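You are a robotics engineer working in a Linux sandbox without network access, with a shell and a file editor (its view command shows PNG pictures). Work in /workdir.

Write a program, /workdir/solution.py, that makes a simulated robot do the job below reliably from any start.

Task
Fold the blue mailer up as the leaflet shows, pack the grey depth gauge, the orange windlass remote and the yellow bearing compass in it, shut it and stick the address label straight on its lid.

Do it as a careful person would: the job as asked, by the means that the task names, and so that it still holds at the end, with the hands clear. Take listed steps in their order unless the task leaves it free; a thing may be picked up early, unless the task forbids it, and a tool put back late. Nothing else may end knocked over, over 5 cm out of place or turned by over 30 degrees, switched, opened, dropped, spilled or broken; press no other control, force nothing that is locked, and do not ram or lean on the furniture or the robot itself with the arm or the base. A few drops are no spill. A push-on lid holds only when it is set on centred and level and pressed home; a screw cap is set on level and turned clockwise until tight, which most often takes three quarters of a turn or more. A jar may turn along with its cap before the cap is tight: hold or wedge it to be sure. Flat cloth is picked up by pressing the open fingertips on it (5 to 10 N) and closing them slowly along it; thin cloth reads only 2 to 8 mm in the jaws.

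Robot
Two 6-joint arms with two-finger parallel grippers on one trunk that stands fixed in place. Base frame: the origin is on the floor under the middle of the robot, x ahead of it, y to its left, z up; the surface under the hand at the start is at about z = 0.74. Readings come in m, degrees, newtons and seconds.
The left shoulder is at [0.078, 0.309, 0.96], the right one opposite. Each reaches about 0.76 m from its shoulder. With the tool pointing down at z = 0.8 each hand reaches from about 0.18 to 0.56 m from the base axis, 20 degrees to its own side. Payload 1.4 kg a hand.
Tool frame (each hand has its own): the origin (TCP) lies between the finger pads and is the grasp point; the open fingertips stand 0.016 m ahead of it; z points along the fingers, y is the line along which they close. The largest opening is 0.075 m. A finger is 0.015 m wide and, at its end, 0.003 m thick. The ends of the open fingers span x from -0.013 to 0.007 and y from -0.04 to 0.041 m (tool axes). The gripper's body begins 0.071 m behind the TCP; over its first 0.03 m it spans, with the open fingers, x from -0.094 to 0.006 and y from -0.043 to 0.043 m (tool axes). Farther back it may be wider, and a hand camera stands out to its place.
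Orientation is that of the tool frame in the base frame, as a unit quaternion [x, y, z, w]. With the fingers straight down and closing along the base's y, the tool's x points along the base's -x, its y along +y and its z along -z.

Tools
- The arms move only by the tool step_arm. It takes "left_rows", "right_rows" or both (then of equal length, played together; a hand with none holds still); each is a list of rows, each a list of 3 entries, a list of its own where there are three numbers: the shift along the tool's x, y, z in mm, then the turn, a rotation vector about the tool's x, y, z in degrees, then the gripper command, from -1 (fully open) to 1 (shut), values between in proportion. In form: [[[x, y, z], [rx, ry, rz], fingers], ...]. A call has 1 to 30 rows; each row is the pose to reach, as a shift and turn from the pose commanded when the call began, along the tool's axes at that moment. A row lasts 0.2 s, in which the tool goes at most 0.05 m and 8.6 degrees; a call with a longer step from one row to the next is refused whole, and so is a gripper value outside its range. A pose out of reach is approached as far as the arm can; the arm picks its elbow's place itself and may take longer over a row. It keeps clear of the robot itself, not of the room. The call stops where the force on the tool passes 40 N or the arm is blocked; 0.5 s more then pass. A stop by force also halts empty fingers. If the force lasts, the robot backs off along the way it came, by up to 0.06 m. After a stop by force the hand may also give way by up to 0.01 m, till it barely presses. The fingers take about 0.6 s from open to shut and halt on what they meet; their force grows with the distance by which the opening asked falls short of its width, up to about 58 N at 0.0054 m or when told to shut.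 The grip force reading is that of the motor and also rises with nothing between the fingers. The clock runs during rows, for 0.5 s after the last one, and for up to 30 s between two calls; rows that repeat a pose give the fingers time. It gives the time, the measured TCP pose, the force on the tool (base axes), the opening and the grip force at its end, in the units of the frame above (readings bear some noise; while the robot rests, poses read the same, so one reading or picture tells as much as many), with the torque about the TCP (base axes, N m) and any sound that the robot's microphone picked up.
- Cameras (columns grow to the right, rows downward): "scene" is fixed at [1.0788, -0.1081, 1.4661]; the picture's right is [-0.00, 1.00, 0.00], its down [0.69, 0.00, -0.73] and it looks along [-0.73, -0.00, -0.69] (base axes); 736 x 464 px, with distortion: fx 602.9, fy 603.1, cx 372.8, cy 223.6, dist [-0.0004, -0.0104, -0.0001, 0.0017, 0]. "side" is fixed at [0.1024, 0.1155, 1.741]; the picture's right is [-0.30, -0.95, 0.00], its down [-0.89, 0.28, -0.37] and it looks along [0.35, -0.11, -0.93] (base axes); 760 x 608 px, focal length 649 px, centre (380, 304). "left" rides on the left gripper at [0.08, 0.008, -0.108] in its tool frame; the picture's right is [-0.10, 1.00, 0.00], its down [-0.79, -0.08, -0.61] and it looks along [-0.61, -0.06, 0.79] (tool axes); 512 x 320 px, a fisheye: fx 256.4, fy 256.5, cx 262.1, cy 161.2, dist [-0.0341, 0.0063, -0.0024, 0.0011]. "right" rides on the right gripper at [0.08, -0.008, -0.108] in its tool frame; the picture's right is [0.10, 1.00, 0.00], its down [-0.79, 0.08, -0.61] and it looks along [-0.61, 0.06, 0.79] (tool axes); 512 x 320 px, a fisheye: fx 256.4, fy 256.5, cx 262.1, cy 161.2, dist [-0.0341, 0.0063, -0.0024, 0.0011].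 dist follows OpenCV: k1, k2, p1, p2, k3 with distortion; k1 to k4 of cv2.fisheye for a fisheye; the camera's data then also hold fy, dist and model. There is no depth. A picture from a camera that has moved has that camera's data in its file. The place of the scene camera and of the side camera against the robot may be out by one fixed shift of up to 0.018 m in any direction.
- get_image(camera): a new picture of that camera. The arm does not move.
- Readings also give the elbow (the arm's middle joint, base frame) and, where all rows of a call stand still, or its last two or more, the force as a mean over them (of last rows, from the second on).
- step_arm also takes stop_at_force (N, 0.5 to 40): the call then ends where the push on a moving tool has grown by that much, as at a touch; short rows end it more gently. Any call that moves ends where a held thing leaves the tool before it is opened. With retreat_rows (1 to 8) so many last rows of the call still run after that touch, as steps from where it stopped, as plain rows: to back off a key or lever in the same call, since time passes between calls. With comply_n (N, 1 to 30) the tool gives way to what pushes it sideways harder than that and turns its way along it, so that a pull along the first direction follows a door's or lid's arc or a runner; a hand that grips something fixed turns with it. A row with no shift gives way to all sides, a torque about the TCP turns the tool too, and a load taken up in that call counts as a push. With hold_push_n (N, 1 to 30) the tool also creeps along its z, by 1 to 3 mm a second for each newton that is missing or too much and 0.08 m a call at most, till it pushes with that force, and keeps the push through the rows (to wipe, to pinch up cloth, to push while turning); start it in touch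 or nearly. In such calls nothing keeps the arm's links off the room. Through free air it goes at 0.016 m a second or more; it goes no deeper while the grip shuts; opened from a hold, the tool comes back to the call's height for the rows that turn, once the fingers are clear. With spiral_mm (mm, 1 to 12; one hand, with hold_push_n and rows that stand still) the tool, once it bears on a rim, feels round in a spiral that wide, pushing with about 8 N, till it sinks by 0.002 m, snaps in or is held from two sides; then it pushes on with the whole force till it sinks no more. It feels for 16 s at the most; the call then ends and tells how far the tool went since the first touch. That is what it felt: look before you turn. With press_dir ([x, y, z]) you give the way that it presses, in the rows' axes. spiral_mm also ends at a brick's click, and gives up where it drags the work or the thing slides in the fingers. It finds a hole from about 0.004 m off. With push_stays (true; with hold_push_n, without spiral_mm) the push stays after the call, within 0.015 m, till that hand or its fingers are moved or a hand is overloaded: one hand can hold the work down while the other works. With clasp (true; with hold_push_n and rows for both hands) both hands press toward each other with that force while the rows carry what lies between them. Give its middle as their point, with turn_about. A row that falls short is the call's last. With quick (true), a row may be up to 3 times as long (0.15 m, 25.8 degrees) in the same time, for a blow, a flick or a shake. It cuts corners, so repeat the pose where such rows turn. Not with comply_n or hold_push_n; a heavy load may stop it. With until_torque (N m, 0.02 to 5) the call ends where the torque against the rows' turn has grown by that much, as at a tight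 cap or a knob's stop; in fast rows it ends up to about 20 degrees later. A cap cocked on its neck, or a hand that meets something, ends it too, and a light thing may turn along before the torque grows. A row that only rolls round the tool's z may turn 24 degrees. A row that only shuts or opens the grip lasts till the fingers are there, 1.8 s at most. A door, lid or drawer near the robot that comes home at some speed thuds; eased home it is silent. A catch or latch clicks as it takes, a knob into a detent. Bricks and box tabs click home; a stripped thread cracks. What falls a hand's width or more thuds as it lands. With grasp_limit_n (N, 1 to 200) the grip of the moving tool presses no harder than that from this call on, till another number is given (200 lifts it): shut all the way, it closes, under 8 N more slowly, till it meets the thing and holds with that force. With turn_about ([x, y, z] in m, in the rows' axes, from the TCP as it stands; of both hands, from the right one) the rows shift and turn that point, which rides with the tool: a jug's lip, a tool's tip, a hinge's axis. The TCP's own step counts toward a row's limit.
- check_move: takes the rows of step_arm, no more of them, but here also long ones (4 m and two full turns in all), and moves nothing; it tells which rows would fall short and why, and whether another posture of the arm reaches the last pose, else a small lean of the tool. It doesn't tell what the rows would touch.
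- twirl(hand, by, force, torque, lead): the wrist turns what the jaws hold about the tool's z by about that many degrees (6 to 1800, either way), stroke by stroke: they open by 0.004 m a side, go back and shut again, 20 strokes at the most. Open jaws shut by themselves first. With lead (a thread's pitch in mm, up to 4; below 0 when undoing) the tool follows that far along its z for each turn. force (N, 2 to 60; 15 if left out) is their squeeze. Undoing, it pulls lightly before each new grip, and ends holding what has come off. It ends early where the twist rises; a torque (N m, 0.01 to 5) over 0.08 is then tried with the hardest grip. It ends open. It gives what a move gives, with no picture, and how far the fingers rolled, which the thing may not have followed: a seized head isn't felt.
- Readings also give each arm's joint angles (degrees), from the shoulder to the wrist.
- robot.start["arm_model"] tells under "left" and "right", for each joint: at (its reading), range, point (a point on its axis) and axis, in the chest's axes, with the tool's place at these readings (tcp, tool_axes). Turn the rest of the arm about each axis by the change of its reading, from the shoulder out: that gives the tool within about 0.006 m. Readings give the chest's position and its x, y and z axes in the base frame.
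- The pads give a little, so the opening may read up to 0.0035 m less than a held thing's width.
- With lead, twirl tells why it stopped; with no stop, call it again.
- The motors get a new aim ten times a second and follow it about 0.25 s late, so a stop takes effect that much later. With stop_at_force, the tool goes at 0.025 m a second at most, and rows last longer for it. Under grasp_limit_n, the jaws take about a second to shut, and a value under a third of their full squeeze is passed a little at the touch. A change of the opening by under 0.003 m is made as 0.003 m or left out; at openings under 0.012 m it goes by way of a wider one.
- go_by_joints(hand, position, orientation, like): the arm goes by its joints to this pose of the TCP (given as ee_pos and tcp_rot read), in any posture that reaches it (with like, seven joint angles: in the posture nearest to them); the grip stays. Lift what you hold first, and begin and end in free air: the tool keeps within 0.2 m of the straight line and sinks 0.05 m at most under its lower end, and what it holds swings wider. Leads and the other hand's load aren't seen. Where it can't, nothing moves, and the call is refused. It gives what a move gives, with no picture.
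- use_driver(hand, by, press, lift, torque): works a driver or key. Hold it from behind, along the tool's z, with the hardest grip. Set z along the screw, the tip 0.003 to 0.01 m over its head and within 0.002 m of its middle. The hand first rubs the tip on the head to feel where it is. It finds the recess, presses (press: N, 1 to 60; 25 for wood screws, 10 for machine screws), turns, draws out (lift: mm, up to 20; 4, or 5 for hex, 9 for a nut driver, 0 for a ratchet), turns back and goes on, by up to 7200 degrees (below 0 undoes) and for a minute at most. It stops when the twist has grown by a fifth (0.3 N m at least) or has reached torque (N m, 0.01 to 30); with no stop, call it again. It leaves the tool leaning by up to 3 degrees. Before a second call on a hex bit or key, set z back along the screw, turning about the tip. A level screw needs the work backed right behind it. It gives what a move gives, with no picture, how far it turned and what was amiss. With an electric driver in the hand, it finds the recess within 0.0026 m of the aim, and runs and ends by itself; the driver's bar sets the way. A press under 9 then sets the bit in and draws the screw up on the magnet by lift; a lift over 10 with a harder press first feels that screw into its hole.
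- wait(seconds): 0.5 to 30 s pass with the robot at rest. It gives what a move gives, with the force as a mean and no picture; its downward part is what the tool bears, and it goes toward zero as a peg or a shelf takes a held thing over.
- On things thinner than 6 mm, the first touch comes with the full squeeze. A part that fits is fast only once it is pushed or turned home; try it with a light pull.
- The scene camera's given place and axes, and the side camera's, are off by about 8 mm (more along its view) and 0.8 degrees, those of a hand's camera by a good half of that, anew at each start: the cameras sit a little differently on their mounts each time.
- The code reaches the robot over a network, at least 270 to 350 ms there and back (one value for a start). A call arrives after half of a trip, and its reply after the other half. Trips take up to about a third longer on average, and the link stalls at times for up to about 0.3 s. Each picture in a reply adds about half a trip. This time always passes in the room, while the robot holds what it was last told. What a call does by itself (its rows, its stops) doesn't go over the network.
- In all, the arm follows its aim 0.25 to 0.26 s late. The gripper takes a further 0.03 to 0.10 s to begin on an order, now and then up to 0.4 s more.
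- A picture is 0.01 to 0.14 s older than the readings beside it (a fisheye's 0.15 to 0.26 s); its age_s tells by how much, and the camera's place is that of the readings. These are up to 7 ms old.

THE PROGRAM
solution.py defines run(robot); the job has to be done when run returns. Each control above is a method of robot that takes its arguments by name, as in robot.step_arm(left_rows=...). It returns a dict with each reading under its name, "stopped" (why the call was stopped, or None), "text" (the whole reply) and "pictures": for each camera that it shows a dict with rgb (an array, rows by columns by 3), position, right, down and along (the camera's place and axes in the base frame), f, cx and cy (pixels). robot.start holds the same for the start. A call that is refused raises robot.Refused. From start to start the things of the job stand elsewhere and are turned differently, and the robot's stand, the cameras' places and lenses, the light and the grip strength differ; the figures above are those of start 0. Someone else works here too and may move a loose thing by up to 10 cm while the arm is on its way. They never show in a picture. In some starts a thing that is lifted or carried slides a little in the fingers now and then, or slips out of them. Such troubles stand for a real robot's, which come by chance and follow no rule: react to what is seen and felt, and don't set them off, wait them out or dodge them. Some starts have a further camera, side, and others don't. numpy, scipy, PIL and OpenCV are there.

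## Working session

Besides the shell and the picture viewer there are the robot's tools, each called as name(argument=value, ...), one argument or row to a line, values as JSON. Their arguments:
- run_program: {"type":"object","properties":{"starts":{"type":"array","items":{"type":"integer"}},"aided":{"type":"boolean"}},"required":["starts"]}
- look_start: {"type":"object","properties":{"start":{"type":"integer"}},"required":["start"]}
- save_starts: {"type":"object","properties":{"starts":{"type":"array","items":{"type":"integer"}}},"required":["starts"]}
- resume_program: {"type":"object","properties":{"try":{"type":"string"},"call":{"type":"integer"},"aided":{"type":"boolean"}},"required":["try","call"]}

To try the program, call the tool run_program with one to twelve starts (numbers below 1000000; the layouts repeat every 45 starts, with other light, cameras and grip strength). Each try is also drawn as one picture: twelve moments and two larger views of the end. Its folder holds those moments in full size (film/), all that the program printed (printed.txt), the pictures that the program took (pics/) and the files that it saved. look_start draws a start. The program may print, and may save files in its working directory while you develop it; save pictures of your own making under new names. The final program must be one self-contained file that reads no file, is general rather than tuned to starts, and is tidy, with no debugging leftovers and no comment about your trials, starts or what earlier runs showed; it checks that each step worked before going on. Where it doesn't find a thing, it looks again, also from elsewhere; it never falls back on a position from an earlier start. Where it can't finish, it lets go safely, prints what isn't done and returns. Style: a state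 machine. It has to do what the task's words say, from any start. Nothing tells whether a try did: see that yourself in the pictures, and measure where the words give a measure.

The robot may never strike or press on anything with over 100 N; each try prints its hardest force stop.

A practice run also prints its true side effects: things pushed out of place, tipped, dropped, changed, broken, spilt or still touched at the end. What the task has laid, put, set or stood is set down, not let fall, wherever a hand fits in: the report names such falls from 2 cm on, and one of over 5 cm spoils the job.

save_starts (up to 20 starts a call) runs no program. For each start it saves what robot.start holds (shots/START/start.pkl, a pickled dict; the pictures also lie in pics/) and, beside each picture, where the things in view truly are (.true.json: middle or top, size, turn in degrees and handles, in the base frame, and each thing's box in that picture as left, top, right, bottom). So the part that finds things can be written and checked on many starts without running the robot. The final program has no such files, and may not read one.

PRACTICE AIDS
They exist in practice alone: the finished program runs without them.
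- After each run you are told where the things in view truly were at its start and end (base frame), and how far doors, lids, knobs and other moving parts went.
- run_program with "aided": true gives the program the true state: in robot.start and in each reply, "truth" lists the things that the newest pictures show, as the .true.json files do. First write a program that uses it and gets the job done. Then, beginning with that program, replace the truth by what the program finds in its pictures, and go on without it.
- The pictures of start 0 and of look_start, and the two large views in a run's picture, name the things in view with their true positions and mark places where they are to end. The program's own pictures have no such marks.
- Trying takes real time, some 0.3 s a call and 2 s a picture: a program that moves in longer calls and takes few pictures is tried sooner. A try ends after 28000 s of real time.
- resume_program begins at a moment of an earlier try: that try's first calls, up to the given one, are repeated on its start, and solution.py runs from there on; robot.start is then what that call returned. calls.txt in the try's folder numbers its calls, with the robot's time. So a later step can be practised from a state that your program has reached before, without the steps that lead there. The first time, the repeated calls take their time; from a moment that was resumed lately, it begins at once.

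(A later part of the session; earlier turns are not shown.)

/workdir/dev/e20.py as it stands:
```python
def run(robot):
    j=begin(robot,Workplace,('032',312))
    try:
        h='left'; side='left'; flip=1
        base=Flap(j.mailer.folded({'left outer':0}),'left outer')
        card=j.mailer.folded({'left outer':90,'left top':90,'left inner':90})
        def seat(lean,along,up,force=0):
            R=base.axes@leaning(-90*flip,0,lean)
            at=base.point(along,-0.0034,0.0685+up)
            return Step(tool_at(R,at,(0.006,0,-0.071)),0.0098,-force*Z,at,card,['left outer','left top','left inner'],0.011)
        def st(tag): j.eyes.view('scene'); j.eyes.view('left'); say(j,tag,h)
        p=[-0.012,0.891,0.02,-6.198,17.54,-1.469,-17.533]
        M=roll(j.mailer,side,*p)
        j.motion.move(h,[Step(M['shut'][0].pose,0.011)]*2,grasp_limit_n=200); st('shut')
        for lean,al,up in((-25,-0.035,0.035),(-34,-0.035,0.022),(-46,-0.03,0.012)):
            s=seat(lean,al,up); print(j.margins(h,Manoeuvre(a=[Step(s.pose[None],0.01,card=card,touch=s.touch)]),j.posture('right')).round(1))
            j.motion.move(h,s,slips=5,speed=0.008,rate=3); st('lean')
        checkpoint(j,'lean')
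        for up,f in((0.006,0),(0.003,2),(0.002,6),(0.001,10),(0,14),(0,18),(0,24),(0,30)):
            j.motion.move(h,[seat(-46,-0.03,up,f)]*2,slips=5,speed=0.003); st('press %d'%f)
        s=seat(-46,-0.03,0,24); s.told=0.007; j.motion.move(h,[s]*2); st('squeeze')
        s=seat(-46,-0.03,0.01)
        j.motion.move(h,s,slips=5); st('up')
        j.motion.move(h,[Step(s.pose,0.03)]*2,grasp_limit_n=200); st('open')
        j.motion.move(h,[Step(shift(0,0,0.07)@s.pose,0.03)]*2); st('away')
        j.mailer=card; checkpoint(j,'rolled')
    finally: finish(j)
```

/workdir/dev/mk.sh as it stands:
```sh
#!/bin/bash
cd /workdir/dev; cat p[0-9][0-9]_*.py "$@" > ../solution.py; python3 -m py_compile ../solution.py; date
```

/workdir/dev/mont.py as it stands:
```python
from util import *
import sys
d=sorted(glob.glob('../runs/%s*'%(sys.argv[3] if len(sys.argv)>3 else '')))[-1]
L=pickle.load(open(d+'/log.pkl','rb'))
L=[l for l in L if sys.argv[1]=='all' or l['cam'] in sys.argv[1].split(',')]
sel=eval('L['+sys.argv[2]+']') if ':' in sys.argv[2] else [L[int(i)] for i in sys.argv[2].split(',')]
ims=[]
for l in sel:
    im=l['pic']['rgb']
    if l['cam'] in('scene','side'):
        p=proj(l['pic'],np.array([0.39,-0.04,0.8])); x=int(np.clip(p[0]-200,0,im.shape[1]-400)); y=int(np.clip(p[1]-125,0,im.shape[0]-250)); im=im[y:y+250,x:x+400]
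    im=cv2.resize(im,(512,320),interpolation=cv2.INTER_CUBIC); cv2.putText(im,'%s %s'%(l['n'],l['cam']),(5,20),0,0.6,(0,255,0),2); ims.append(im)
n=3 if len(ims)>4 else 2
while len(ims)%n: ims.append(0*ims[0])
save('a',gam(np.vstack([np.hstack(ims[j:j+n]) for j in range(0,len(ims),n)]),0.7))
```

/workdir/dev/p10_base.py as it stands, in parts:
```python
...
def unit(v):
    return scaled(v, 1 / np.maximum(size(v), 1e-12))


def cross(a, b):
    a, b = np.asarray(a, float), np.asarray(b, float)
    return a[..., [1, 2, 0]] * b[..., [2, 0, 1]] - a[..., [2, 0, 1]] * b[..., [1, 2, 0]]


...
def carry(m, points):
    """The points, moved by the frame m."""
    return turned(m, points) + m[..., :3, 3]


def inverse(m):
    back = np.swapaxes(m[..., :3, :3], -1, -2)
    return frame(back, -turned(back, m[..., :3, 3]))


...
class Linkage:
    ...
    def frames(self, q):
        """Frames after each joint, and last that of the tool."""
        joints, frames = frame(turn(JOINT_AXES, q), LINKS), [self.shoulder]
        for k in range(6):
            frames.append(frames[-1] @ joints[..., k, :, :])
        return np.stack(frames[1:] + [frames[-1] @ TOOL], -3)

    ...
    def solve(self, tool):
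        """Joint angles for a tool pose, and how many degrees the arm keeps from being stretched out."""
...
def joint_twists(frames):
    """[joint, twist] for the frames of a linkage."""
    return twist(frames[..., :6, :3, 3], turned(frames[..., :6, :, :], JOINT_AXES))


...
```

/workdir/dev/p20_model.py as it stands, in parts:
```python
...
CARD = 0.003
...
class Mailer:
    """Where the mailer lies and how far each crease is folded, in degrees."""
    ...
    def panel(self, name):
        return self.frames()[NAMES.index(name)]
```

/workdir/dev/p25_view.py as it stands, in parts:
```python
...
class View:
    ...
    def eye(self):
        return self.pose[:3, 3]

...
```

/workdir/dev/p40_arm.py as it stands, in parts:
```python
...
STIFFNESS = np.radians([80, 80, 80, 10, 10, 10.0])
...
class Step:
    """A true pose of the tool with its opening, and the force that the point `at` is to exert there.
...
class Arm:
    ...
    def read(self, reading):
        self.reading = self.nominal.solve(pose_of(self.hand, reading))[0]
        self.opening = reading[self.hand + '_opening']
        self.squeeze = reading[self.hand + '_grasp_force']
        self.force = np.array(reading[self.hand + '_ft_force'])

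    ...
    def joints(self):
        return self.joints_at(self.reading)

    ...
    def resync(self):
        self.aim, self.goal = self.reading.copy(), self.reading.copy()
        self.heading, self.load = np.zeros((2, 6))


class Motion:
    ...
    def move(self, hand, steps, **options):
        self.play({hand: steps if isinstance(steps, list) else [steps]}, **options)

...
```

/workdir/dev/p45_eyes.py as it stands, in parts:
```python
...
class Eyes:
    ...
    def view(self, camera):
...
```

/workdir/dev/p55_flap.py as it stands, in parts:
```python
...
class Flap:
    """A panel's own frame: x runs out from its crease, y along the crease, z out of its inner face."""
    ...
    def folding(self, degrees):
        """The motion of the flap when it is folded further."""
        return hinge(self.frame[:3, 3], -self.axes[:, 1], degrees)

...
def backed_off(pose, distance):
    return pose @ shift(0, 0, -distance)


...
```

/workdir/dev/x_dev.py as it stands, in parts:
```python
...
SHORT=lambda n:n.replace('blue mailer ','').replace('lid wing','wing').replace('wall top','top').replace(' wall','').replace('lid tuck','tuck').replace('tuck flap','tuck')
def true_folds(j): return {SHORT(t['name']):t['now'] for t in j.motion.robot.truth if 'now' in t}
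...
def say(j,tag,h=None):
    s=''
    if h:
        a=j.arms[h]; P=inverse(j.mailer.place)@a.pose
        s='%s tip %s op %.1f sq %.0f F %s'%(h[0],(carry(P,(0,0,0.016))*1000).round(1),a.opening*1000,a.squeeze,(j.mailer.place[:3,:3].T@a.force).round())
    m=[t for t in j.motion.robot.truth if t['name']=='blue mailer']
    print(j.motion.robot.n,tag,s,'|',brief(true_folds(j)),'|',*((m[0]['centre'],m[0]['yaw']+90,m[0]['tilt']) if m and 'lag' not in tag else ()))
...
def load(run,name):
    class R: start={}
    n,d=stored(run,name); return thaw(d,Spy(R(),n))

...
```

```bash
cd /workdir/dev && python3 - <<'EOF'
s=open('e20.py').read()
a=s.index("        p=[-0.012"); b=s.index("        for up,f in")
s=s[:a]+"""        r=j.arms['right']; P=r.pose; r.resync()
        j.motion.move('right',[Step(P,0.02)]*3,grasp_limit_n=200); st('let go')
        j.motion.move('right',[Step(backed_off(P,0.06),0.02)],speed=0.01); st('gone')
"""+s[b:]
s=s.replace("('032',312)","('035','lean')")
open('e21.py','w').write(s)
EOF
./mk.sh x_dev.py x_do.py e21.py
```

```text
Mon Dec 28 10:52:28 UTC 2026
```

resume_program(
  try="035_start14",
  call=325,
  aided=true,
)

```text
start 14: the program ran to its end; ended at 770 s after 42 calls; force stops 0; side effects: ml box right front ear is still touched; ml box left inner is still touched; picture: runs/036_start14/film.png
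truly, at the start (base frame, m): blue mailer middle [0.394, -0.033, 0.741], turned -76.0 degrees; grey depth gauge middle [0.628, 0.269, 0.758], turned -97.0 degrees; blue mailer inside top [0.397, -0.032, 0.743], turned -76.0 degrees; orange windlass remote middle [0.538, 0.275, 0.758], turned -90.0 degrees; yellow bearing compass middle [0.454, 0.281, 0.758], turned -94.0 degrees; address label middle [0.533, -0.335, 0.815], turned -53.0 degrees; blue mailer front wall middle [0.302, -0.057, 0.741], turned to 0.0 degrees (shut 90.0, open 0.0); blue mailer right front ear middle [0.334, -0.18, 0.741], turned to -0.0 degrees (shut 90.0, open 0.0); blue mailer right outer wall middle [0.427, -0.166, 0.741], turned to 0.0 degrees (shut 90.0, open 0.0); blue mailer right wall top middle [0.436, -0.202, 0.741], turned to 0.0 degrees (shut 90.0, open 0.0); blue mailer right inner wall middle [0.445, -0.237, 0.741], turned to 0.0 degrees (shut 90.0, open 0.0); blue mailer left front ear middle [0.271, 0.067, 0.741], turned to -0.0 degrees (shut 90.0, open 0.0); blue mailer right back ear middle [0.516, -0.134, 0.741], turned to 0.0 degrees (shut 90.0, open 0.0); blue mailer back wall middle [0.486, -0.01, 0.741], turned to -0.0 degrees (shut 90.0, open 0.0); blue mailer left outer wall middle [0.36, 0.099, 0.741], turned to 0.0 degrees (shut 90.0, open 0.0); blue mailer left wall top middle [0.351, 0.135, 0.741], turned to 0.0 degrees (shut 90.0, open 0.0)
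truly, at the end (base frame, m): blue mailer middle [0.396, -0.034, 0.741], turned -76.0 degrees; grey depth gauge middle [0.628, 0.269, 0.758], turned -97.0 degrees; blue mailer inside top [0.4, -0.033, 0.743], turned -76.0 degrees; orange windlass remote middle [0.538, 0.275, 0.758], turned -90.0 degrees; yellow bearing compass middle [0.454, 0.281, 0.758], turned -94.0 degrees; address label middle [0.533, -0.335, 0.815], turned -53.0 degrees; blue mailer left inner wall middle [0.372, 0.064, 0.819], turned to 67.1 degrees (shut 90.0, open 0.0); blue mailer right front ear middle [0.385, -0.15, 0.776], turned to 70.1 degrees (shut 90.0, open 0.0); blue mailer left wall top middle [0.364, 0.095, 0.805], turned to 31.1 degrees (shut 90.0, open 0.0); blue mailer left back ear middle [0.43, 0.08, 0.784], turned to 85.0 degrees (shut 90.0, open 0.0); blue mailer left outer wall middle [0.368, 0.081, 0.772], turned to 63.5 degrees (shut 90.0, open 0.0); blue mailer left front ear middle [0.336, 0.055, 0.776], turned to 87.4 degrees (shut 90.0, open 0.0); blue mailer right outer wall middle [0.43, -0.167, 0.742], turned to 0.5 degrees (shut 90.0, open 0.0); blue mailer right wall top middle [0.438, -0.203, 0.742], turned to -0.8 degrees (shut 90.0, open 0.0); blue mailer front wall middle [0.333, -0.05, 0.775], turned to 84.3 degrees (shut 90.0, open 0.0); blue mailer left lid wing middle [0.506, 0.114, 0.841], turned to 0.2 degrees (shut 90.0, open 0.0)
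truly, parts that move: blue mailer front wall turns from 90 (shut) to 0 (open) degrees: 0 at the start, 0 to 86.5 on the way, 84.3 at the end; blue mailer right front ear turns from 90 (shut) to 0 (open) degrees: -0 at the start, -0 to 83.9 on the way, 70.1 at the end; blue mailer right outer wall turns from 90 (shut) to 0 (open) degrees: 0 at the start, 0 to 0.5 on the way, 0.5 at the end; blue mailer right wall top turns from 90 (shut) to 0 (open) degrees: 0 at the start, -0.9 to 0 on the way, -0.8 at the end; blue mailer right inner wall turns from 90 (shut) to 0 (open) degrees: 0 at the start, 0 to 13.5 on the way, 13.5 at the end; blue mailer left front ear turns from 90 (shut) to 0 (open) degrees: -0 at the start, -0 to 90.5 on the way, 87.4 at the end; blue mailer right back ear turns from 90 (shut) to 0 (open) degrees: 0 at the start, 0 to 87.5 on the way, 83.4 at the end; blue mailer back wall turns from 90 (shut) to 0 (open) degrees: -0 at the start, -0 to 82.8 on the way, 81.4 at the end
 Ltop=59 LfrontE=90 RfrontE=70 RbackE=83 Rinner=14 | [0.4, -0.037, 0.742] 11.0 0
331 gone l tip [ 32.8 100.4  23. ] op 10.6 sq 3 F [-1. -0. -0.] | Louter=90 Linner=120 LbackE=90 Ltop=60 LfrontE=90 RfrontE=70 RbackE=83 back=83 front=86 | [0.399, -0.038, 0.742] 10.0 0
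334 press 0 l tip [34.  99.9 20.8] op 10.6 sq 3 F [-2.  2.  2.] | Louter=90 Linner=119 LbackE=90 Ltop=60 LfrontE=90 RfrontE=70 RbackE=83 back=83 front=86 | [0.4, -0.038, 0.741] 11.0 0
337 press 2 l tip [ 33.3 100.2  19.9] op 10.6 sq 2 F [-3.  3.  8.] | Louter=90 Linner=119 LbackE=90 Ltop=61 LfrontE=90 RfrontE=70 RbackE=83 back=83 front=86 | [0.4, -0.038, 0.741] 11.0 0
340 press 6 l tip [33.  99.9 19.3] op 10.6 sq 2 F [-4.  2. 14.] | Louter=90 Linner=119 LbackE=90 Ltop=61 LfrontE=90 RfrontE=70 RbackE=83 back=83 front=86 | [0.4, -0.039, 0.741] 11.0 0
343 press 10 l tip [31.8 99.8 18.4] op 10.6 sq 2 F [-5.  0. 18.] | Louter=90 Linner=118 LbackE=90 Ltop=61 LfrontE=90 RfrontE=70 RbackE=83 back=83 front=86 | [0.4, -0.039, 0.741] 11.0 0
346 press 14 l tip [31.3 99.6 17.5] op 10.6 sq 2 F [-5.  1. 22.] | Louter=90 Linner=118 LbackE=90 Ltop=62 LfrontE=90 RfrontE=70 RbackE=83 back=83 front=86 | [0.4, -0.039, 0.741] 10.0 0
349 press 18 l tip [30.4 99.7 16.9] op 10.6 sq 3 F [-6.  2. 25.] | Louter=90 Linner=117 LbackE=90 Ltop=63 LfrontE=90 RfrontE=70 RbackE=83 back=83 front=86 | [0.4, -0.039, 0.741] 10.0 0
352 press 24 l tip [ 27.5 102.   11.4] op 10.6 sq 4 F [-5.  2. 28.] | Louter=90 Linner=116 LbackE=90 Ltop=64 LfrontE=90 RfrontE=70 RbackE=83 back=83 front=86 | [0.4, -0.039, 0.741] 10.0 0
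355 press 30 l tip [ 25.3 103.5   8.9] op 10.6 sq 3 F [-4.  0. 33.] | Louter=90 Linner=116 LbackE=90 Ltop=64 LfrontE=90 RfrontE=70 RbackE=83 back=83 front=86 | [0.4, -0.039, 0.741] 10.0 0
358 squeeze l tip [ 27.3 103.1  10.5] op 9.5 sq 22 F [-6.  3. 30.] | Louter=90 Linner=114 LbackE=90 Ltop=66 LfrontE=90 RfrontE=70 RbackE=83 back=83 front=86 | [0.401, -0.038, 0.741] 11.0 0
361 up l tip [35.8 98.7 21.9] op 10.3 sq 4 F [-0. -0. -0.] | Louter=90 Linner=115 LbackE=90 Ltop=65 LfrontE=90 RfrontE=70 RbackE=83 back=83 front=86 | [0.402, -0.039, 0.742] 11.0 0
364 open l tip [37. 96. 23.] op 30.4 sq 0 F [-1. -1. -0.] | Linner=110 Louter=90 LbackE=90 Ltop=54 LfrontE=90 RfrontE=71 RbackE=83 back=81 front=86 | [0.402, -0.037, 0.741] 11.0 0
367 away l tip [ 39.  100.7  92.6] op 30.0 sq 0 F [-0.  0.  0.] | Linner=67 RfrontE=70 Ltop=31 LbackE=85 Louter=64 LfrontE=87 front=84 | [0.396, -0.034, 0.741] 14.0 0
CHECKPOINT rolled 367 t 769.5
```

```bash
cd /workdir/dev && cat ../runs/036*/printed.txt | cut -c1-180 | head -5
```

```text
328 let go l tip [ 31.6 101.9  22.6] op 10.6 sq 3 F [-1. -1.  1.] | Louter=90 Linner=120 LbackE=90 Ltop=59 LfrontE=90 RfrontE=70 RbackE=83 Rinner=14 | [0.4, -0.037, 0.742] 11.0 0
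331 gone l tip [ 32.8 100.4  23. ] op 10.6 sq 3 F [-1. -0. -0.] | Louter=90 Linner=120 LbackE=90 Ltop=60 LfrontE=90 RfrontE=70 RbackE=83 back=83 front=86 | [0.399, -0.038, 0.742] 1
334 press 0 l tip [34.  99.9 20.8] op 10.6 sq 3 F [-2.  2.  2.] | Louter=90 Linner=119 LbackE=90 Ltop=60 LfrontE=90 RfrontE=70 RbackE=83 back=83 front=86 | [0.4, -0.038, 0.741] 11.
337 press 2 l tip [ 33.3 100.2  19.9] op 10.6 sq 2 F [-3.  3.  8.] | Louter=90 Linner=119 LbackE=90 Ltop=61 LfrontE=90 RfrontE=70 RbackE=83 back=83 front=86 | [0.4, -0.038, 0.741] 
340 press 6 l tip [33.  99.9 19.3] op 10.6 sq 2 F [-4.  2. 14.] | Louter=90 Linner=119 LbackE=90 Ltop=61 LfrontE=90 RfrontE=70 RbackE=83 back=83 front=86 | [0.4, -0.039, 0.741] 11.
```

```bash
cd /workdir/dev && cat > t4.py <<'EOF'
from lib import *
import sys
for r in sys.argv[1:]:
  L=pickle.load(open(glob.glob('../runs/%s*/log.pkl'%r)[0],'rb'))
  for l in L:
    F={SHORT(t['name']):t['now'] for t in l['truth'] if 'now' in t}
    if all('left '+k in F for k in('outer','top','inner')) and F['left top']>40 and l['cam']!='scene':
        m=Mailer(np.eye(4),F); P=m.panel('left inner')
        print(r,l['n'],[F['left '+k] for k in('outer','top','inner')],F.get('back'),F.get('front'),F.get('left back ear'),(carry(P,(0,0.246,0.0015))*1000).round(2))
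print([t for t in L[-3]['truth'] if 'inner' in t['name'] or 'top' in t['name'] or 'outer' in t['name']])
EOF
python3 t4.py 033 035 036
```

```text
033 318 [90.4, 40.1, 127.7] None None 89.9 [ 0.   84.33  6.23]
033 321 [90.4, 49.4, 123.3] None None 89.9 [ 0.   89.36  4.49]
033 324 [90.4, 58.9, 120.7] None None 90.0 [ 0.   96.99  3.07]
033 327 [90.4, 59.4, 120.1] None None 90.0 [ 0.   96.83  3.02]
033 330 [90.4, 59.8, 119.8] None None 90.0 [ 0.   96.93  2.98]
033 333 [90.4, 60.0, 119.6] None None 90.0 [ 0.   96.92  2.96]
033 336 [90.4, 60.3, 119.3] None None 90.0 [ 0.   96.9   2.93]
033 339 [90.4, 60.6, 119.0] None None 90.0 [ 0.   96.88  2.9 ]
033 342 [90.4, 60.9, 118.8] None None 90.0 [ 0.   96.99  2.86]
033 345 [90.4, 61.3, 118.4] None None 90.0 [ 0.   96.97  2.82]
033 348 [90.4, 62.0, 117.7] None None 90.0 [ 0.   96.93  2.75]
033 351 [90.4, 62.4, 117.3] None None 90.0 [ 0.   96.9   2.71]
033 354 [90.4, 62.5, 117.2] None None 90.0 [ 0.  96.9  2.7]
033 357 [89.7, 52.4, 115.4] None None 89.5 [ 0.   83.37  5.41]
035 315 [90.4, 48.2, 124.2] None None 89.9 [ 0.   89.1   4.64]
035 318 [90.4, 52.1, 122.4] None None 89.9 [ 0.   91.31  4.01]
035 322 [90.4, 55.0, 121.6] None None 90.0 [ 0.   93.63  3.55]
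035 325 [90.4, 58.5, 120.1] None None 90.0 [ 0.   95.81  3.12]
035 328 [90.4, 59.6, 119.5] None None 90.0 [ 0.   96.34  3.  ]
035 331 [90.4, 60.2, 119.0] None None 90.0 [ 0.   96.43  2.94]
035 334 [90.4, 60.8, 118.7] None None 90.0 [ 0.   96.75  2.87]
035 337 [90.4, 62.8, 116.9] None None 90.0 [ 0.   96.88  2.66]
035 340 [90.4, 63.2, 116.5] None None 90.0 [ 0.   96.86  2.62]
035 343 [90.4, 64.3, 115.5] None None 90.0 [ 0.   96.93  2.5 ]
035 346 [90.4, 64.8, 115.0] None None 90.0 [ 0.   96.9   2.45]
035 349 [90.4, 65.8, 114.1] None None 90.0 [ 0.   96.97  2.34]
035 352 [90.4, 66.1, 113.8] None None 90.0 [ 0.   96.96  2.31]
035 355 [90.3, 61.5, 118.1] None None 90.0 [ 0.   96.84  2.81]
035 358 [89.4, 53.9, 110.3] 82.8 None 89.4 [ 0.   79.1   6.46]
036 328 [90.4, 58.8, 119.8] None None 90.0 [ 0.   95.79  3.09]
036 331 [90.4, 59.7, 119.5] 82.7 86.5 90.0 [ 0.   96.46  2.99]
036 334 [90.4, 60.1, 119.2] 82.7 86.5 90.0 [ 0.   96.55  2.95]
036 337 [90.4, 60.6, 118.9] 82.6 86.4 90.0 [ 0.   96.76  2.9 ]
036 340 [90.4, 61.0, 118.6] 82.6 86.4 90.0 [ 0.   96.86  2.85]
036 343 [90.4, 61.3, 118.4] 82.6 86.4 90.0 [ 0.   96.97  2.82]
036 346 [90.4, 61.9, 117.7] 82.6 86.3 90.0 [ 0.   96.81  2.76]
036 349 [90.4, 62.8, 117.0] 82.6 86.3 90.0 [ 0.   97.    2.66]
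036 352 [90.4, 63.5, 116.2] 82.6 86.2 90.0 [ 0.   96.85  2.59]
036 355 [90.4, 64.3, 115.5] 82.7 86.1 90.0 [ 0.   96.93  2.5 ]
036 358 [90.4, 65.7, 114.1] 82.8 86.2 90.0 [ 0.   96.86  2.35]
036 361 [90.2, 65.2, 114.6] 82.8 85.9 90.0 [ 0.   96.88  2.43]
036 364 [89.5, 53.7, 109.6] 81.4 85.7 89.5 [ 0.   78.07  6.75]
[{'name': 'blue mailer left inner wall', 'centre': [0.384, 0.05, 0.781], 'handles': [[0.386, 0.043, 0.757]], 'moves': 'turns', 'axis': [0.98, 0.19, 0.0], 'pivot': [0.383, 0.06, 0.813], 'now': 109.6, 'shut_open': [90.0, 0.0]}, {'name': 'blue mailer left outer wall', 'centre': [0.382, 0.065, 0.775], 'moves': 'turns', 'axis': [0.98, 0.19, 0.0], 'pivot': [0.382, 0.065, 0.741], 'now': 89.5, 'shut_open': [90.0, 0.0]}, {'name': 'blue mailer left wall top', 'centre': [0.382, 0.063, 0.811], 'moves': 'turns', 'axis': [0.98, 0.19, 0.0], 'pivot': [0.381, 0.065, 0.808], 'now': 53.7, 'shut_open': [90.0, 0.0]}, {'name': 'blue mailer right outer wall', 'centre': [0.428, -0.171, 0.742], 'moves': 'turns', 'axis': [-0.98, -0.19, 0.0], 'pivot': [0.422, -0.138, 0.741], 'now': 0.1, 'shut_open': [90.0, 0.0]}, {'name': 'blue mailer right wall top', 'centre': [0.435, -0.207, 0.742], 'moves': 'turns', 'axis': [-0.98, -0.19, 0.0], 'pivot': [0.435, -0.204, 0.742], 'now': -0.8, 'shut_open': [90.0, 0.0]}]
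```

View /workdir/v/rect.png

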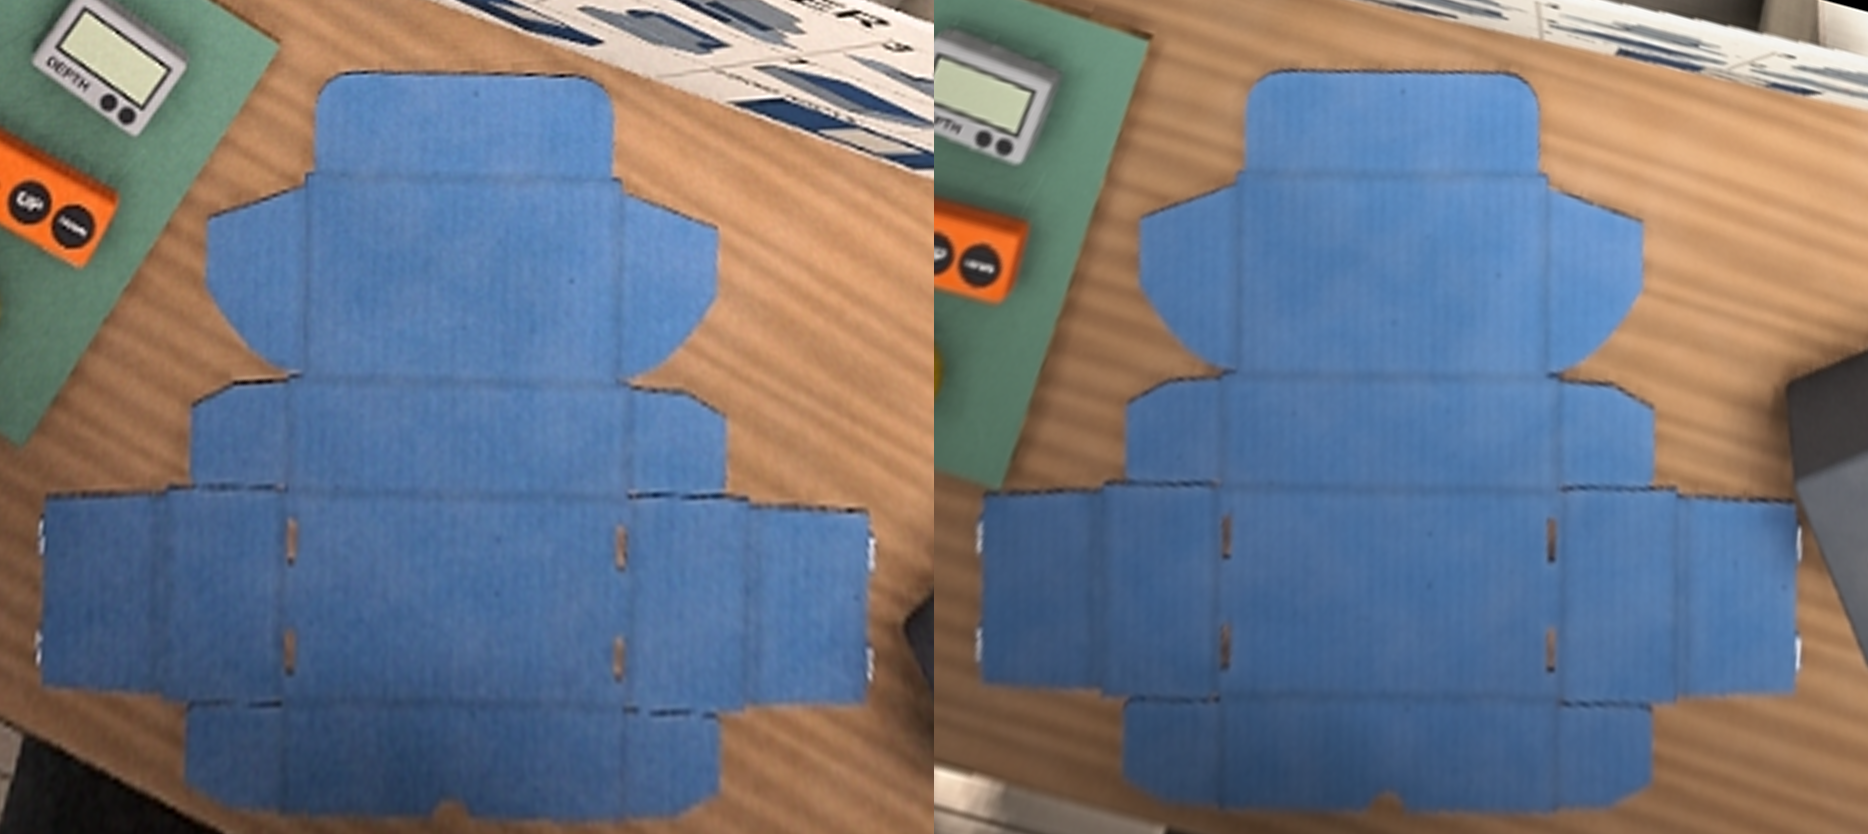

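```bash
cd /workdir/dev && cat > t5.py <<'EOF'
from lib import *
import sys
j0=load('036',331); a0=j0.arms['left']; t0=STIFFNESS*(a0.aim-a0.reading)
for n in (334,337,340,343,346,349,352,355):
    j=load('036',n); a=j.arms['left']; t=STIFFNESS*(a.aim-a.reading)-t0*0
    fr=a.true.frames(a.joints); T=joint_twists(fr); w=np.linalg.solve(T,t); F,M=w[:3],w[3:]
    P=a.pose; Fl=P[:3,:3].T@F; Ml=P[:3,:3].T@(M-np.cross(P[:3,3],F))
    p=np.cross(Fl,Ml)/(Fl@Fl); q=p+Fl*(-0.071-p[2])/Fl[2]
    print(n,'F',(j.mailer.place[:3,:3].T@F).round(1),'line at palm plane',(q*1000).round(),'dir',unit(Fl).round(2),'lean',np.degrees(np.arccos(-P[2,2])).round(1),'palm edge',(carry(inverse(j.mailer.place)@P,(0.006,0,-0.071))*1000).round(1),a.joints.round())
EOF
python3 t5.py; python3 mont.py left 1,7,11,12 036
```

```text
334 F [ 2.4 -3.4 -4.7] line at palm plane [  9. -89. -71.] dir [ 0.25 -0.54  0.8 ] lean 45.4 palm edge [-32.2 100.4  77.6] [-50.  33.  30.   6.  40. -57.]
337 F [ 3.1 -3.  -8.8] line at palm plane [ 21. -24. -71.] dir [ 0.41 -0.31  0.86] lean 45.3 palm edge [-32.7 100.4  76.9] [-50.  33.  30.   7.  40. -58.]
340 F [  3.2  -3.7 -13.1] line at palm plane [ 14. -28. -71.] dir [ 0.5  -0.28  0.82] lean 45.3 palm edge [-33.  100.4  76.3] [-50.  33.  30.   6.  40. -57.]
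343 F [  4.   -3.6 -17.5] line at palm plane [  9. -18. -71.] dir [ 0.52 -0.21  0.83] lean 45.2 palm edge [-34.1 100.3  75.5] [-50.  33.  30.   6.  40. -57.]
346 F [  4.6  -5.5 -21.6] line at palm plane [ -0. -30. -71.] dir [ 0.52 -0.25  0.81] lean 45.3 palm edge [-34.7 100.4  74.4] [-50.  33.  30.   6.  40. -57.]
349 F [  4.9  -4.4 -25.4] line at palm plane [  1. -19. -71.] dir [ 0.55 -0.18  0.82] lean 45.1 palm edge [-35.5 100.4  74. ] [-51.  33.  30.   6.  40. -57.]
352 F [  4.9  -2.1 -28.5] line at palm plane [ -2.  -9. -71.] dir [ 0.57 -0.1   0.82] lean 44.6 palm edge [-37.9 102.1  69.1] [-51.  34.  30.   6.  40. -57.]
355 F [  5.5  -3.6 -33.7] line at palm plane [ -8. -17. -71.] dir [ 0.57 -0.13  0.81] lean 44.3 palm edge [-39.7 103.7  67. ] [-51.  34.  31.   6.  39. -57.]
```

View /workdir/v/a.png

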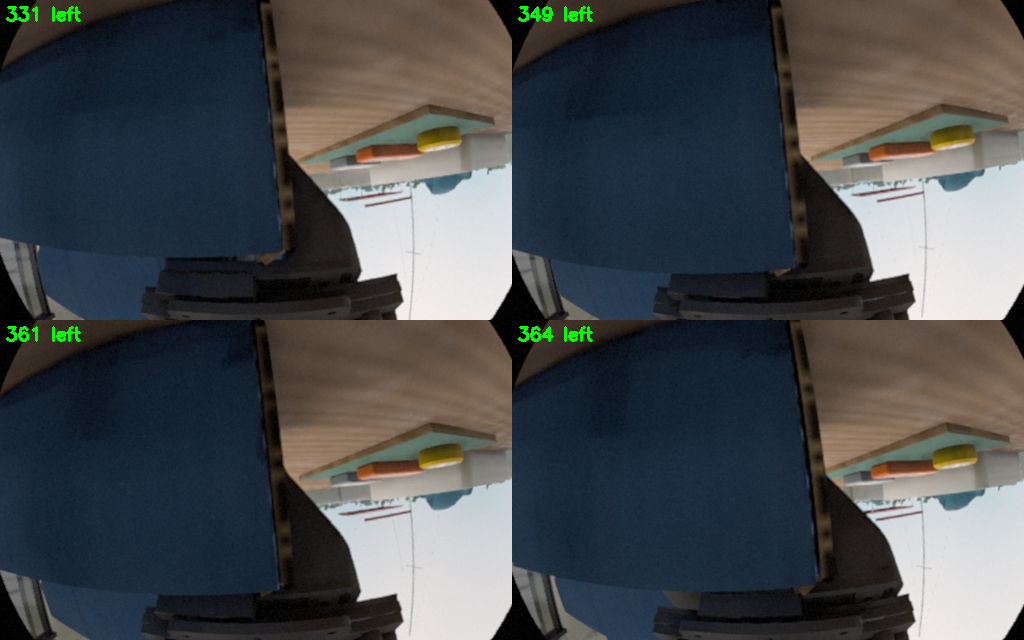

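```bash
cd /workdir/dev && python3 - <<'EOF'
s=open('e21.py').read()
a=s.index("        r=j.arms['right']"); b=s.index("        for up,f in")
s=s[:a]+"""        r=j.arms['right']; P=r.meant; B=Flap(j.mailer,'back')
        for d in (4,8,12):
            Q=B.folding(d)@P; Q[:3,:3]=P[:3,:3]
            j.motion.move('right',[Step(Q,CARD,-6*Z-d/4*j.mailer.place[:3,0],told=0)]*2,grasp_limit_n=25,speed=0.004); st('back')
"""+s[b:]
s=s.replace("j.mailer=card;","j.mailer=card;").replace("say(j,tag,h)","say(j,tag,h); print(true_folds(j).get('back'))").replace("j.eyes.view('scene'); j.eyes.view('left');","j.eyes.view('left'); j.eyes.view('scene'); ")
open('e22.py','w').write(s)
EOF
./mk.sh x_dev.py x_do.py e22.py
```

```text
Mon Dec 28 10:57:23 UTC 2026
```

resume_program(
  try="035_start14",
  call=325,
  aided=true,
)

```text
start 14: the program ran to its end; ended at 772 s after 45 calls; force stops 0; side effects: ml box right front ear is still touched; ml box right back ear is still touched; picture: runs/037_start14/film.png
truly, at the start (base frame, m): blue mailer middle [0.394, -0.033, 0.741], turned -76.0 degrees; grey depth gauge middle [0.628, 0.269, 0.758], turned -97.0 degrees; blue mailer inside top [0.397, -0.032, 0.743], turned -76.0 degrees; orange windlass remote middle [0.538, 0.275, 0.758], turned -90.0 degrees; yellow bearing compass middle [0.454, 0.281, 0.758], turned -94.0 degrees; address label middle [0.533, -0.335, 0.815], turned -53.0 degrees; blue mailer front wall middle [0.302, -0.057, 0.741], turned to 0.0 degrees (shut 90.0, open 0.0); blue mailer right front ear middle [0.334, -0.18, 0.741], turned to -0.0 degrees (shut 90.0, open 0.0); blue mailer right outer wall middle [0.427, -0.166, 0.741], turned to 0.0 degrees (shut 90.0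, open 0.0); blue mailer right wall top middle [0.436, -0.202, 0.741], turned to 0.0 degrees (shut 90.0, open 0.0); blue mailer right inner wall middle [0.445, -0.237, 0.741], turned to 0.0 degrees (shut 90.0, open 0.0); blue mailer left front ear middle [0.271, 0.067, 0.741], turned to -0.0 degrees (shut 90.0, open 0.0); blue mailer right back ear middle [0.516, -0.134, 0.741], turned to 0.0 degrees (shut 90.0, open 0.0); blue mailer back wall middle [0.486, -0.01, 0.741], turned to -0.0 degrees (shut 90.0, open 0.0); blue mailer left outer wall middle [0.36, 0.099, 0.741], turned to 0.0 degrees (shut 90.0, open 0.0); blue mailer left wall top middle [0.351, 0.135, 0.741], turned to 0.0 degrees (shut 90.0, open 0.0)
truly, at the end (base frame, m): blue mailer middle [0.397, -0.034, 0.743], turned -79.0 degrees; grey depth gauge middle [0.628, 0.269, 0.758], turned -97.0 degrees; blue mailer inside top [0.401, -0.033, 0.745], turned -79.0 degrees; orange windlass remote middle [0.538, 0.275, 0.758], turned -90.0 degrees; yellow bearing compass middle [0.454, 0.281, 0.758], turned -94.0 degrees; address label middle [0.533, -0.335, 0.815], turned -53.0 degrees; blue mailer left inner wall middle [0.373, 0.077, 0.812], turned to 73.9 degrees (shut 90.0, open 0.0); blue mailer right back ear middle [0.454, -0.128, 0.78], turned to 82.6 degrees (shut 90.0, open 0.0); blue mailer right front ear middle [0.38, -0.15, 0.776], turned to 67.3 degrees (shut 90.0, open 0.0); blue mailer right outer wall middle [0.423, -0.169, 0.743], turned to 0.4 degrees (shut 90.0, open 0.0); blue mailer left wall top middle [0.367, 0.108, 0.799], turned to 36.9 degrees (shut 90.0, open 0.0); blue mailer left back ear middle [0.414, 0.073, 0.78], turned to 85.8 degrees (shut 90.0, open 0.0); blue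 mailer left lid wing middle [0.449, 0.095, 0.871], turned to 0.2 degrees (shut 90.0, open 0.0); blue mailer left outer wall middle [0.372, 0.088, 0.77], turned to 51.8 degrees (shut 90.0, open 0.0); blue mailer left front ear middle [0.341, 0.058, 0.776], turned to 87.4 degrees (shut 90.0, open 0.0); blue mailer right wall top middle [0.43, -0.205, 0.743], turned to -0.8 degrees (shut 90.0, open 0.0)
truly, parts that move: blue mailer front wall turns from 90 (shut) to 0 (open) degrees: 0 at the start, 0 to 0 on the way, 0 at the end; blue mailer right front ear turns from 90 (shut) to 0 (open) degrees: -0 at the start, -0 to 69.9 on the way, 67.3 at the end; blue mailer right outer wall turns from 90 (shut) to 0 (open) degrees: 0 at the start, 0 to 0.4 on the way, 0.4 at the end; blue mailer right wall top turns from 90 (shut) to 0 (open) degrees: 0 at the start, -0.9 to 0 on the way, -0.8 at the end; blue mailer right inner wall turns from 90 (shut) to 0 (open) degrees: 0 at the start, 0 to 13.5 on the way, 13.5 at the end; blue mailer left front ear turns from 90 (shut) to 0 (open) degrees: -0 at the start, -0 to 90 on the way, 87.4 at the end; blue mailer right back ear turns from 90 (shut) to 0 (open) degrees: 0 at the start, 0 to 84 on the way, 82.6 at the end; blue mailer back wall turns from 90 (shut) to 0 (open) degrees: -0 at the start, -0 to 82.2 on the way, 82.2 at the end
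=90 RfrontE=70 Rinner=14 | [0.399, -0.037, 0.743] 11.0 1
None
334 back l tip [ 31.9 102.2  22.6] op 10.6 sq 3 F [-2.  2.  3.] | Louter=90 Linner=119 LbackE=90 Ltop=60 RbackE=84 LfrontE=90 RfrontE=70 Rinner=14 | [0.399, -0.037, 0.743] 11.0 2
None
337 press 0 l tip [ 32.9 102.1  21. ] op 10.6 sq 3 F [-3.  2.  6.] | Louter=90 Linner=119 LbackE=90 Ltop=61 RbackE=84 LfrontE=90 RfrontE=70 Rinner=14 | [0.399, -0.037, 0.744] 11.0 2
None
340 press 2 l tip [ 32.7 102.1  20.1] op 10.6 sq 3 F [-3.  2.  9.] | Louter=90 Linner=119 LbackE=90 Ltop=61 RbackE=84 LfrontE=90 RfrontE=70 Rinner=14 | [0.399, -0.037, 0.744] 11.0 2
None
343 press 6 l tip [ 32.5 102.2  19.7] op 11.0 sq 3 F [-3.  3. 12.] | Louter=90 Linner=118 LbackE=90 Ltop=62 RbackE=84 LfrontE=90 RfrontE=70 Rinner=14 | [0.399, -0.037, 0.744] 11.0 2
None
346 press 10 l tip [ 31.6 101.8  18.8] op 10.6 sq 3 F [-3.  1. 18.] | Louter=90 Linner=118 LbackE=90 Ltop=62 RbackE=84 LfrontE=90 RfrontE=70 Rinner=14 | [0.399, -0.037, 0.743] 11.0 2
None
349 press 14 l tip [ 31.3 101.4  18.3] op 10.6 sq 3 F [-4.  4. 24.] | Louter=90 Linner=117 LbackE=90 Ltop=63 RbackE=84 LfrontE=90 RfrontE=69 Rinner=14 | [0.399, -0.037, 0.743] 10.0 2
None
352 press 18 l tip [ 30.4 101.4  17.1] op 11.0 sq 5 F [-4.  2. 26.] | Louter=90 Linner=116 LbackE=90 Ltop=64 RbackE=84 LfrontE=90 RfrontE=69 Rinner=14 | [0.399, -0.037, 0.743] 10.0 2
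None
355 press 24 l tip [ 27.3 104.6  11.4] op 11.0 sq 5 F [-2.  2. 28.] | Louter=90 Linner=116 LbackE=90 Ltop=64 RbackE=84 LfrontE=90 RfrontE=69 Rinner=14 | [0.399, -0.037, 0.743] 10.0 2
None
358 press 30 l tip [ 25.6 105.1   9.8] op 11.0 sq 5 F [-4.  1. 34.] | Louter=90 Linner=115 LbackE=90 Ltop=65 RbackE=84 LfrontE=90 RfrontE=69 Rinner=14 | [0.399, -0.037, 0.743] 10.0 2
None
361 squeeze l tip [ 28.1 103.2  11.8] op 10.3 sq 30 F [-5.  7. 31.] | Louter=90 Linner=115 LbackE=90 Ltop=65 RbackE=84 LfrontE=90 RfrontE=69 Rinner=14 | [0.399, -0.037, 0.743] 10.0 1
None
364 up l tip [ 34.7 100.9  22.6] op 10.3 sq 15 F [-3.  3.  1.] | Louter=90 Linner=120 LbackE=90 Ltop=59 RbackE=84 LfrontE=90 RfrontE=69 Rinner=14 | [0.398, -0.037, 0.743] 11.0 2
None
367 open l tip [34.7 98.6 23.2] op 29.6 sq 0 F [-2.  0.  1.] | Louter=90 Linner=112 LbackE=90 Ltop=53 RbackE=83 LfrontE=90 RfrontE=68 back=82 | [0.398, -0.036, 0.743] 11.0 2
82.2
370 away l tip [ 40.3 102.1  90.6] op 29.6 sq 0 F [-0. -1. -1.] | Linner=74 RbackE=83 RfrontE=67 Ltop=37 LbackE=86 Louter=52 LfrontE=87 | [0.397, -0.034, 0.743] 11.0 1
None
CHECKPOINT rolled 370 t 770.5
```

```bash
cd /workdir/dev && cat ../runs/037*/printed.txt | cut -c1-180 | head -12
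```

```text
328 back l tip [ 31.7 102.1  22.4] op 10.6 sq 3 F [-2.  1.  4.] | Louter=90 Linner=120 LbackE=90 Ltop=59 RbackE=84 LfrontE=90 RfrontE=70 Rinner=14 | [0.399, -0.037, 0.742] 11.0 0
None
331 back l tip [ 31.8 102.2  22.5] op 10.6 sq 3 F [-1.  2.  3.] | Louter=90 Linner=120 LbackE=90 Ltop=60 RbackE=84 LfrontE=90 RfrontE=70 Rinner=14 | [0.399, -0.037, 0.743] 11.0 1
None
334 back l tip [ 31.9 102.2  22.6] op 10.6 sq 3 F [-2.  2.  3.] | Louter=90 Linner=119 LbackE=90 Ltop=60 RbackE=84 LfrontE=90 RfrontE=70 Rinner=14 | [0.399, -0.037, 0.743] 11.0 2
None
337 press 0 l tip [ 32.9 102.1  21. ] op 10.6 sq 3 F [-3.  2.  6.] | Louter=90 Linner=119 LbackE=90 Ltop=61 RbackE=84 LfrontE=90 RfrontE=70 Rinner=14 | [0.399, -0.037, 0.744] 11.0 
None
340 press 2 l tip [ 32.7 102.1  20.1] op 10.6 sq 3 F [-3.  2.  9.] | Louter=90 Linner=119 LbackE=90 Ltop=61 RbackE=84 LfrontE=90 RfrontE=70 Rinner=14 | [0.399, -0.037, 0.744] 11.0 
None
343 press 6 l tip [ 32.5 102.2  19.7] op 11.0 sq 3 F [-3.  3. 12.] | Louter=90 Linner=118 LbackE=90 Ltop=62 RbackE=84 LfrontE=90 RfrontE=70 Rinner=14 | [0.399, -0.037, 0.744] 11.0 
None
```

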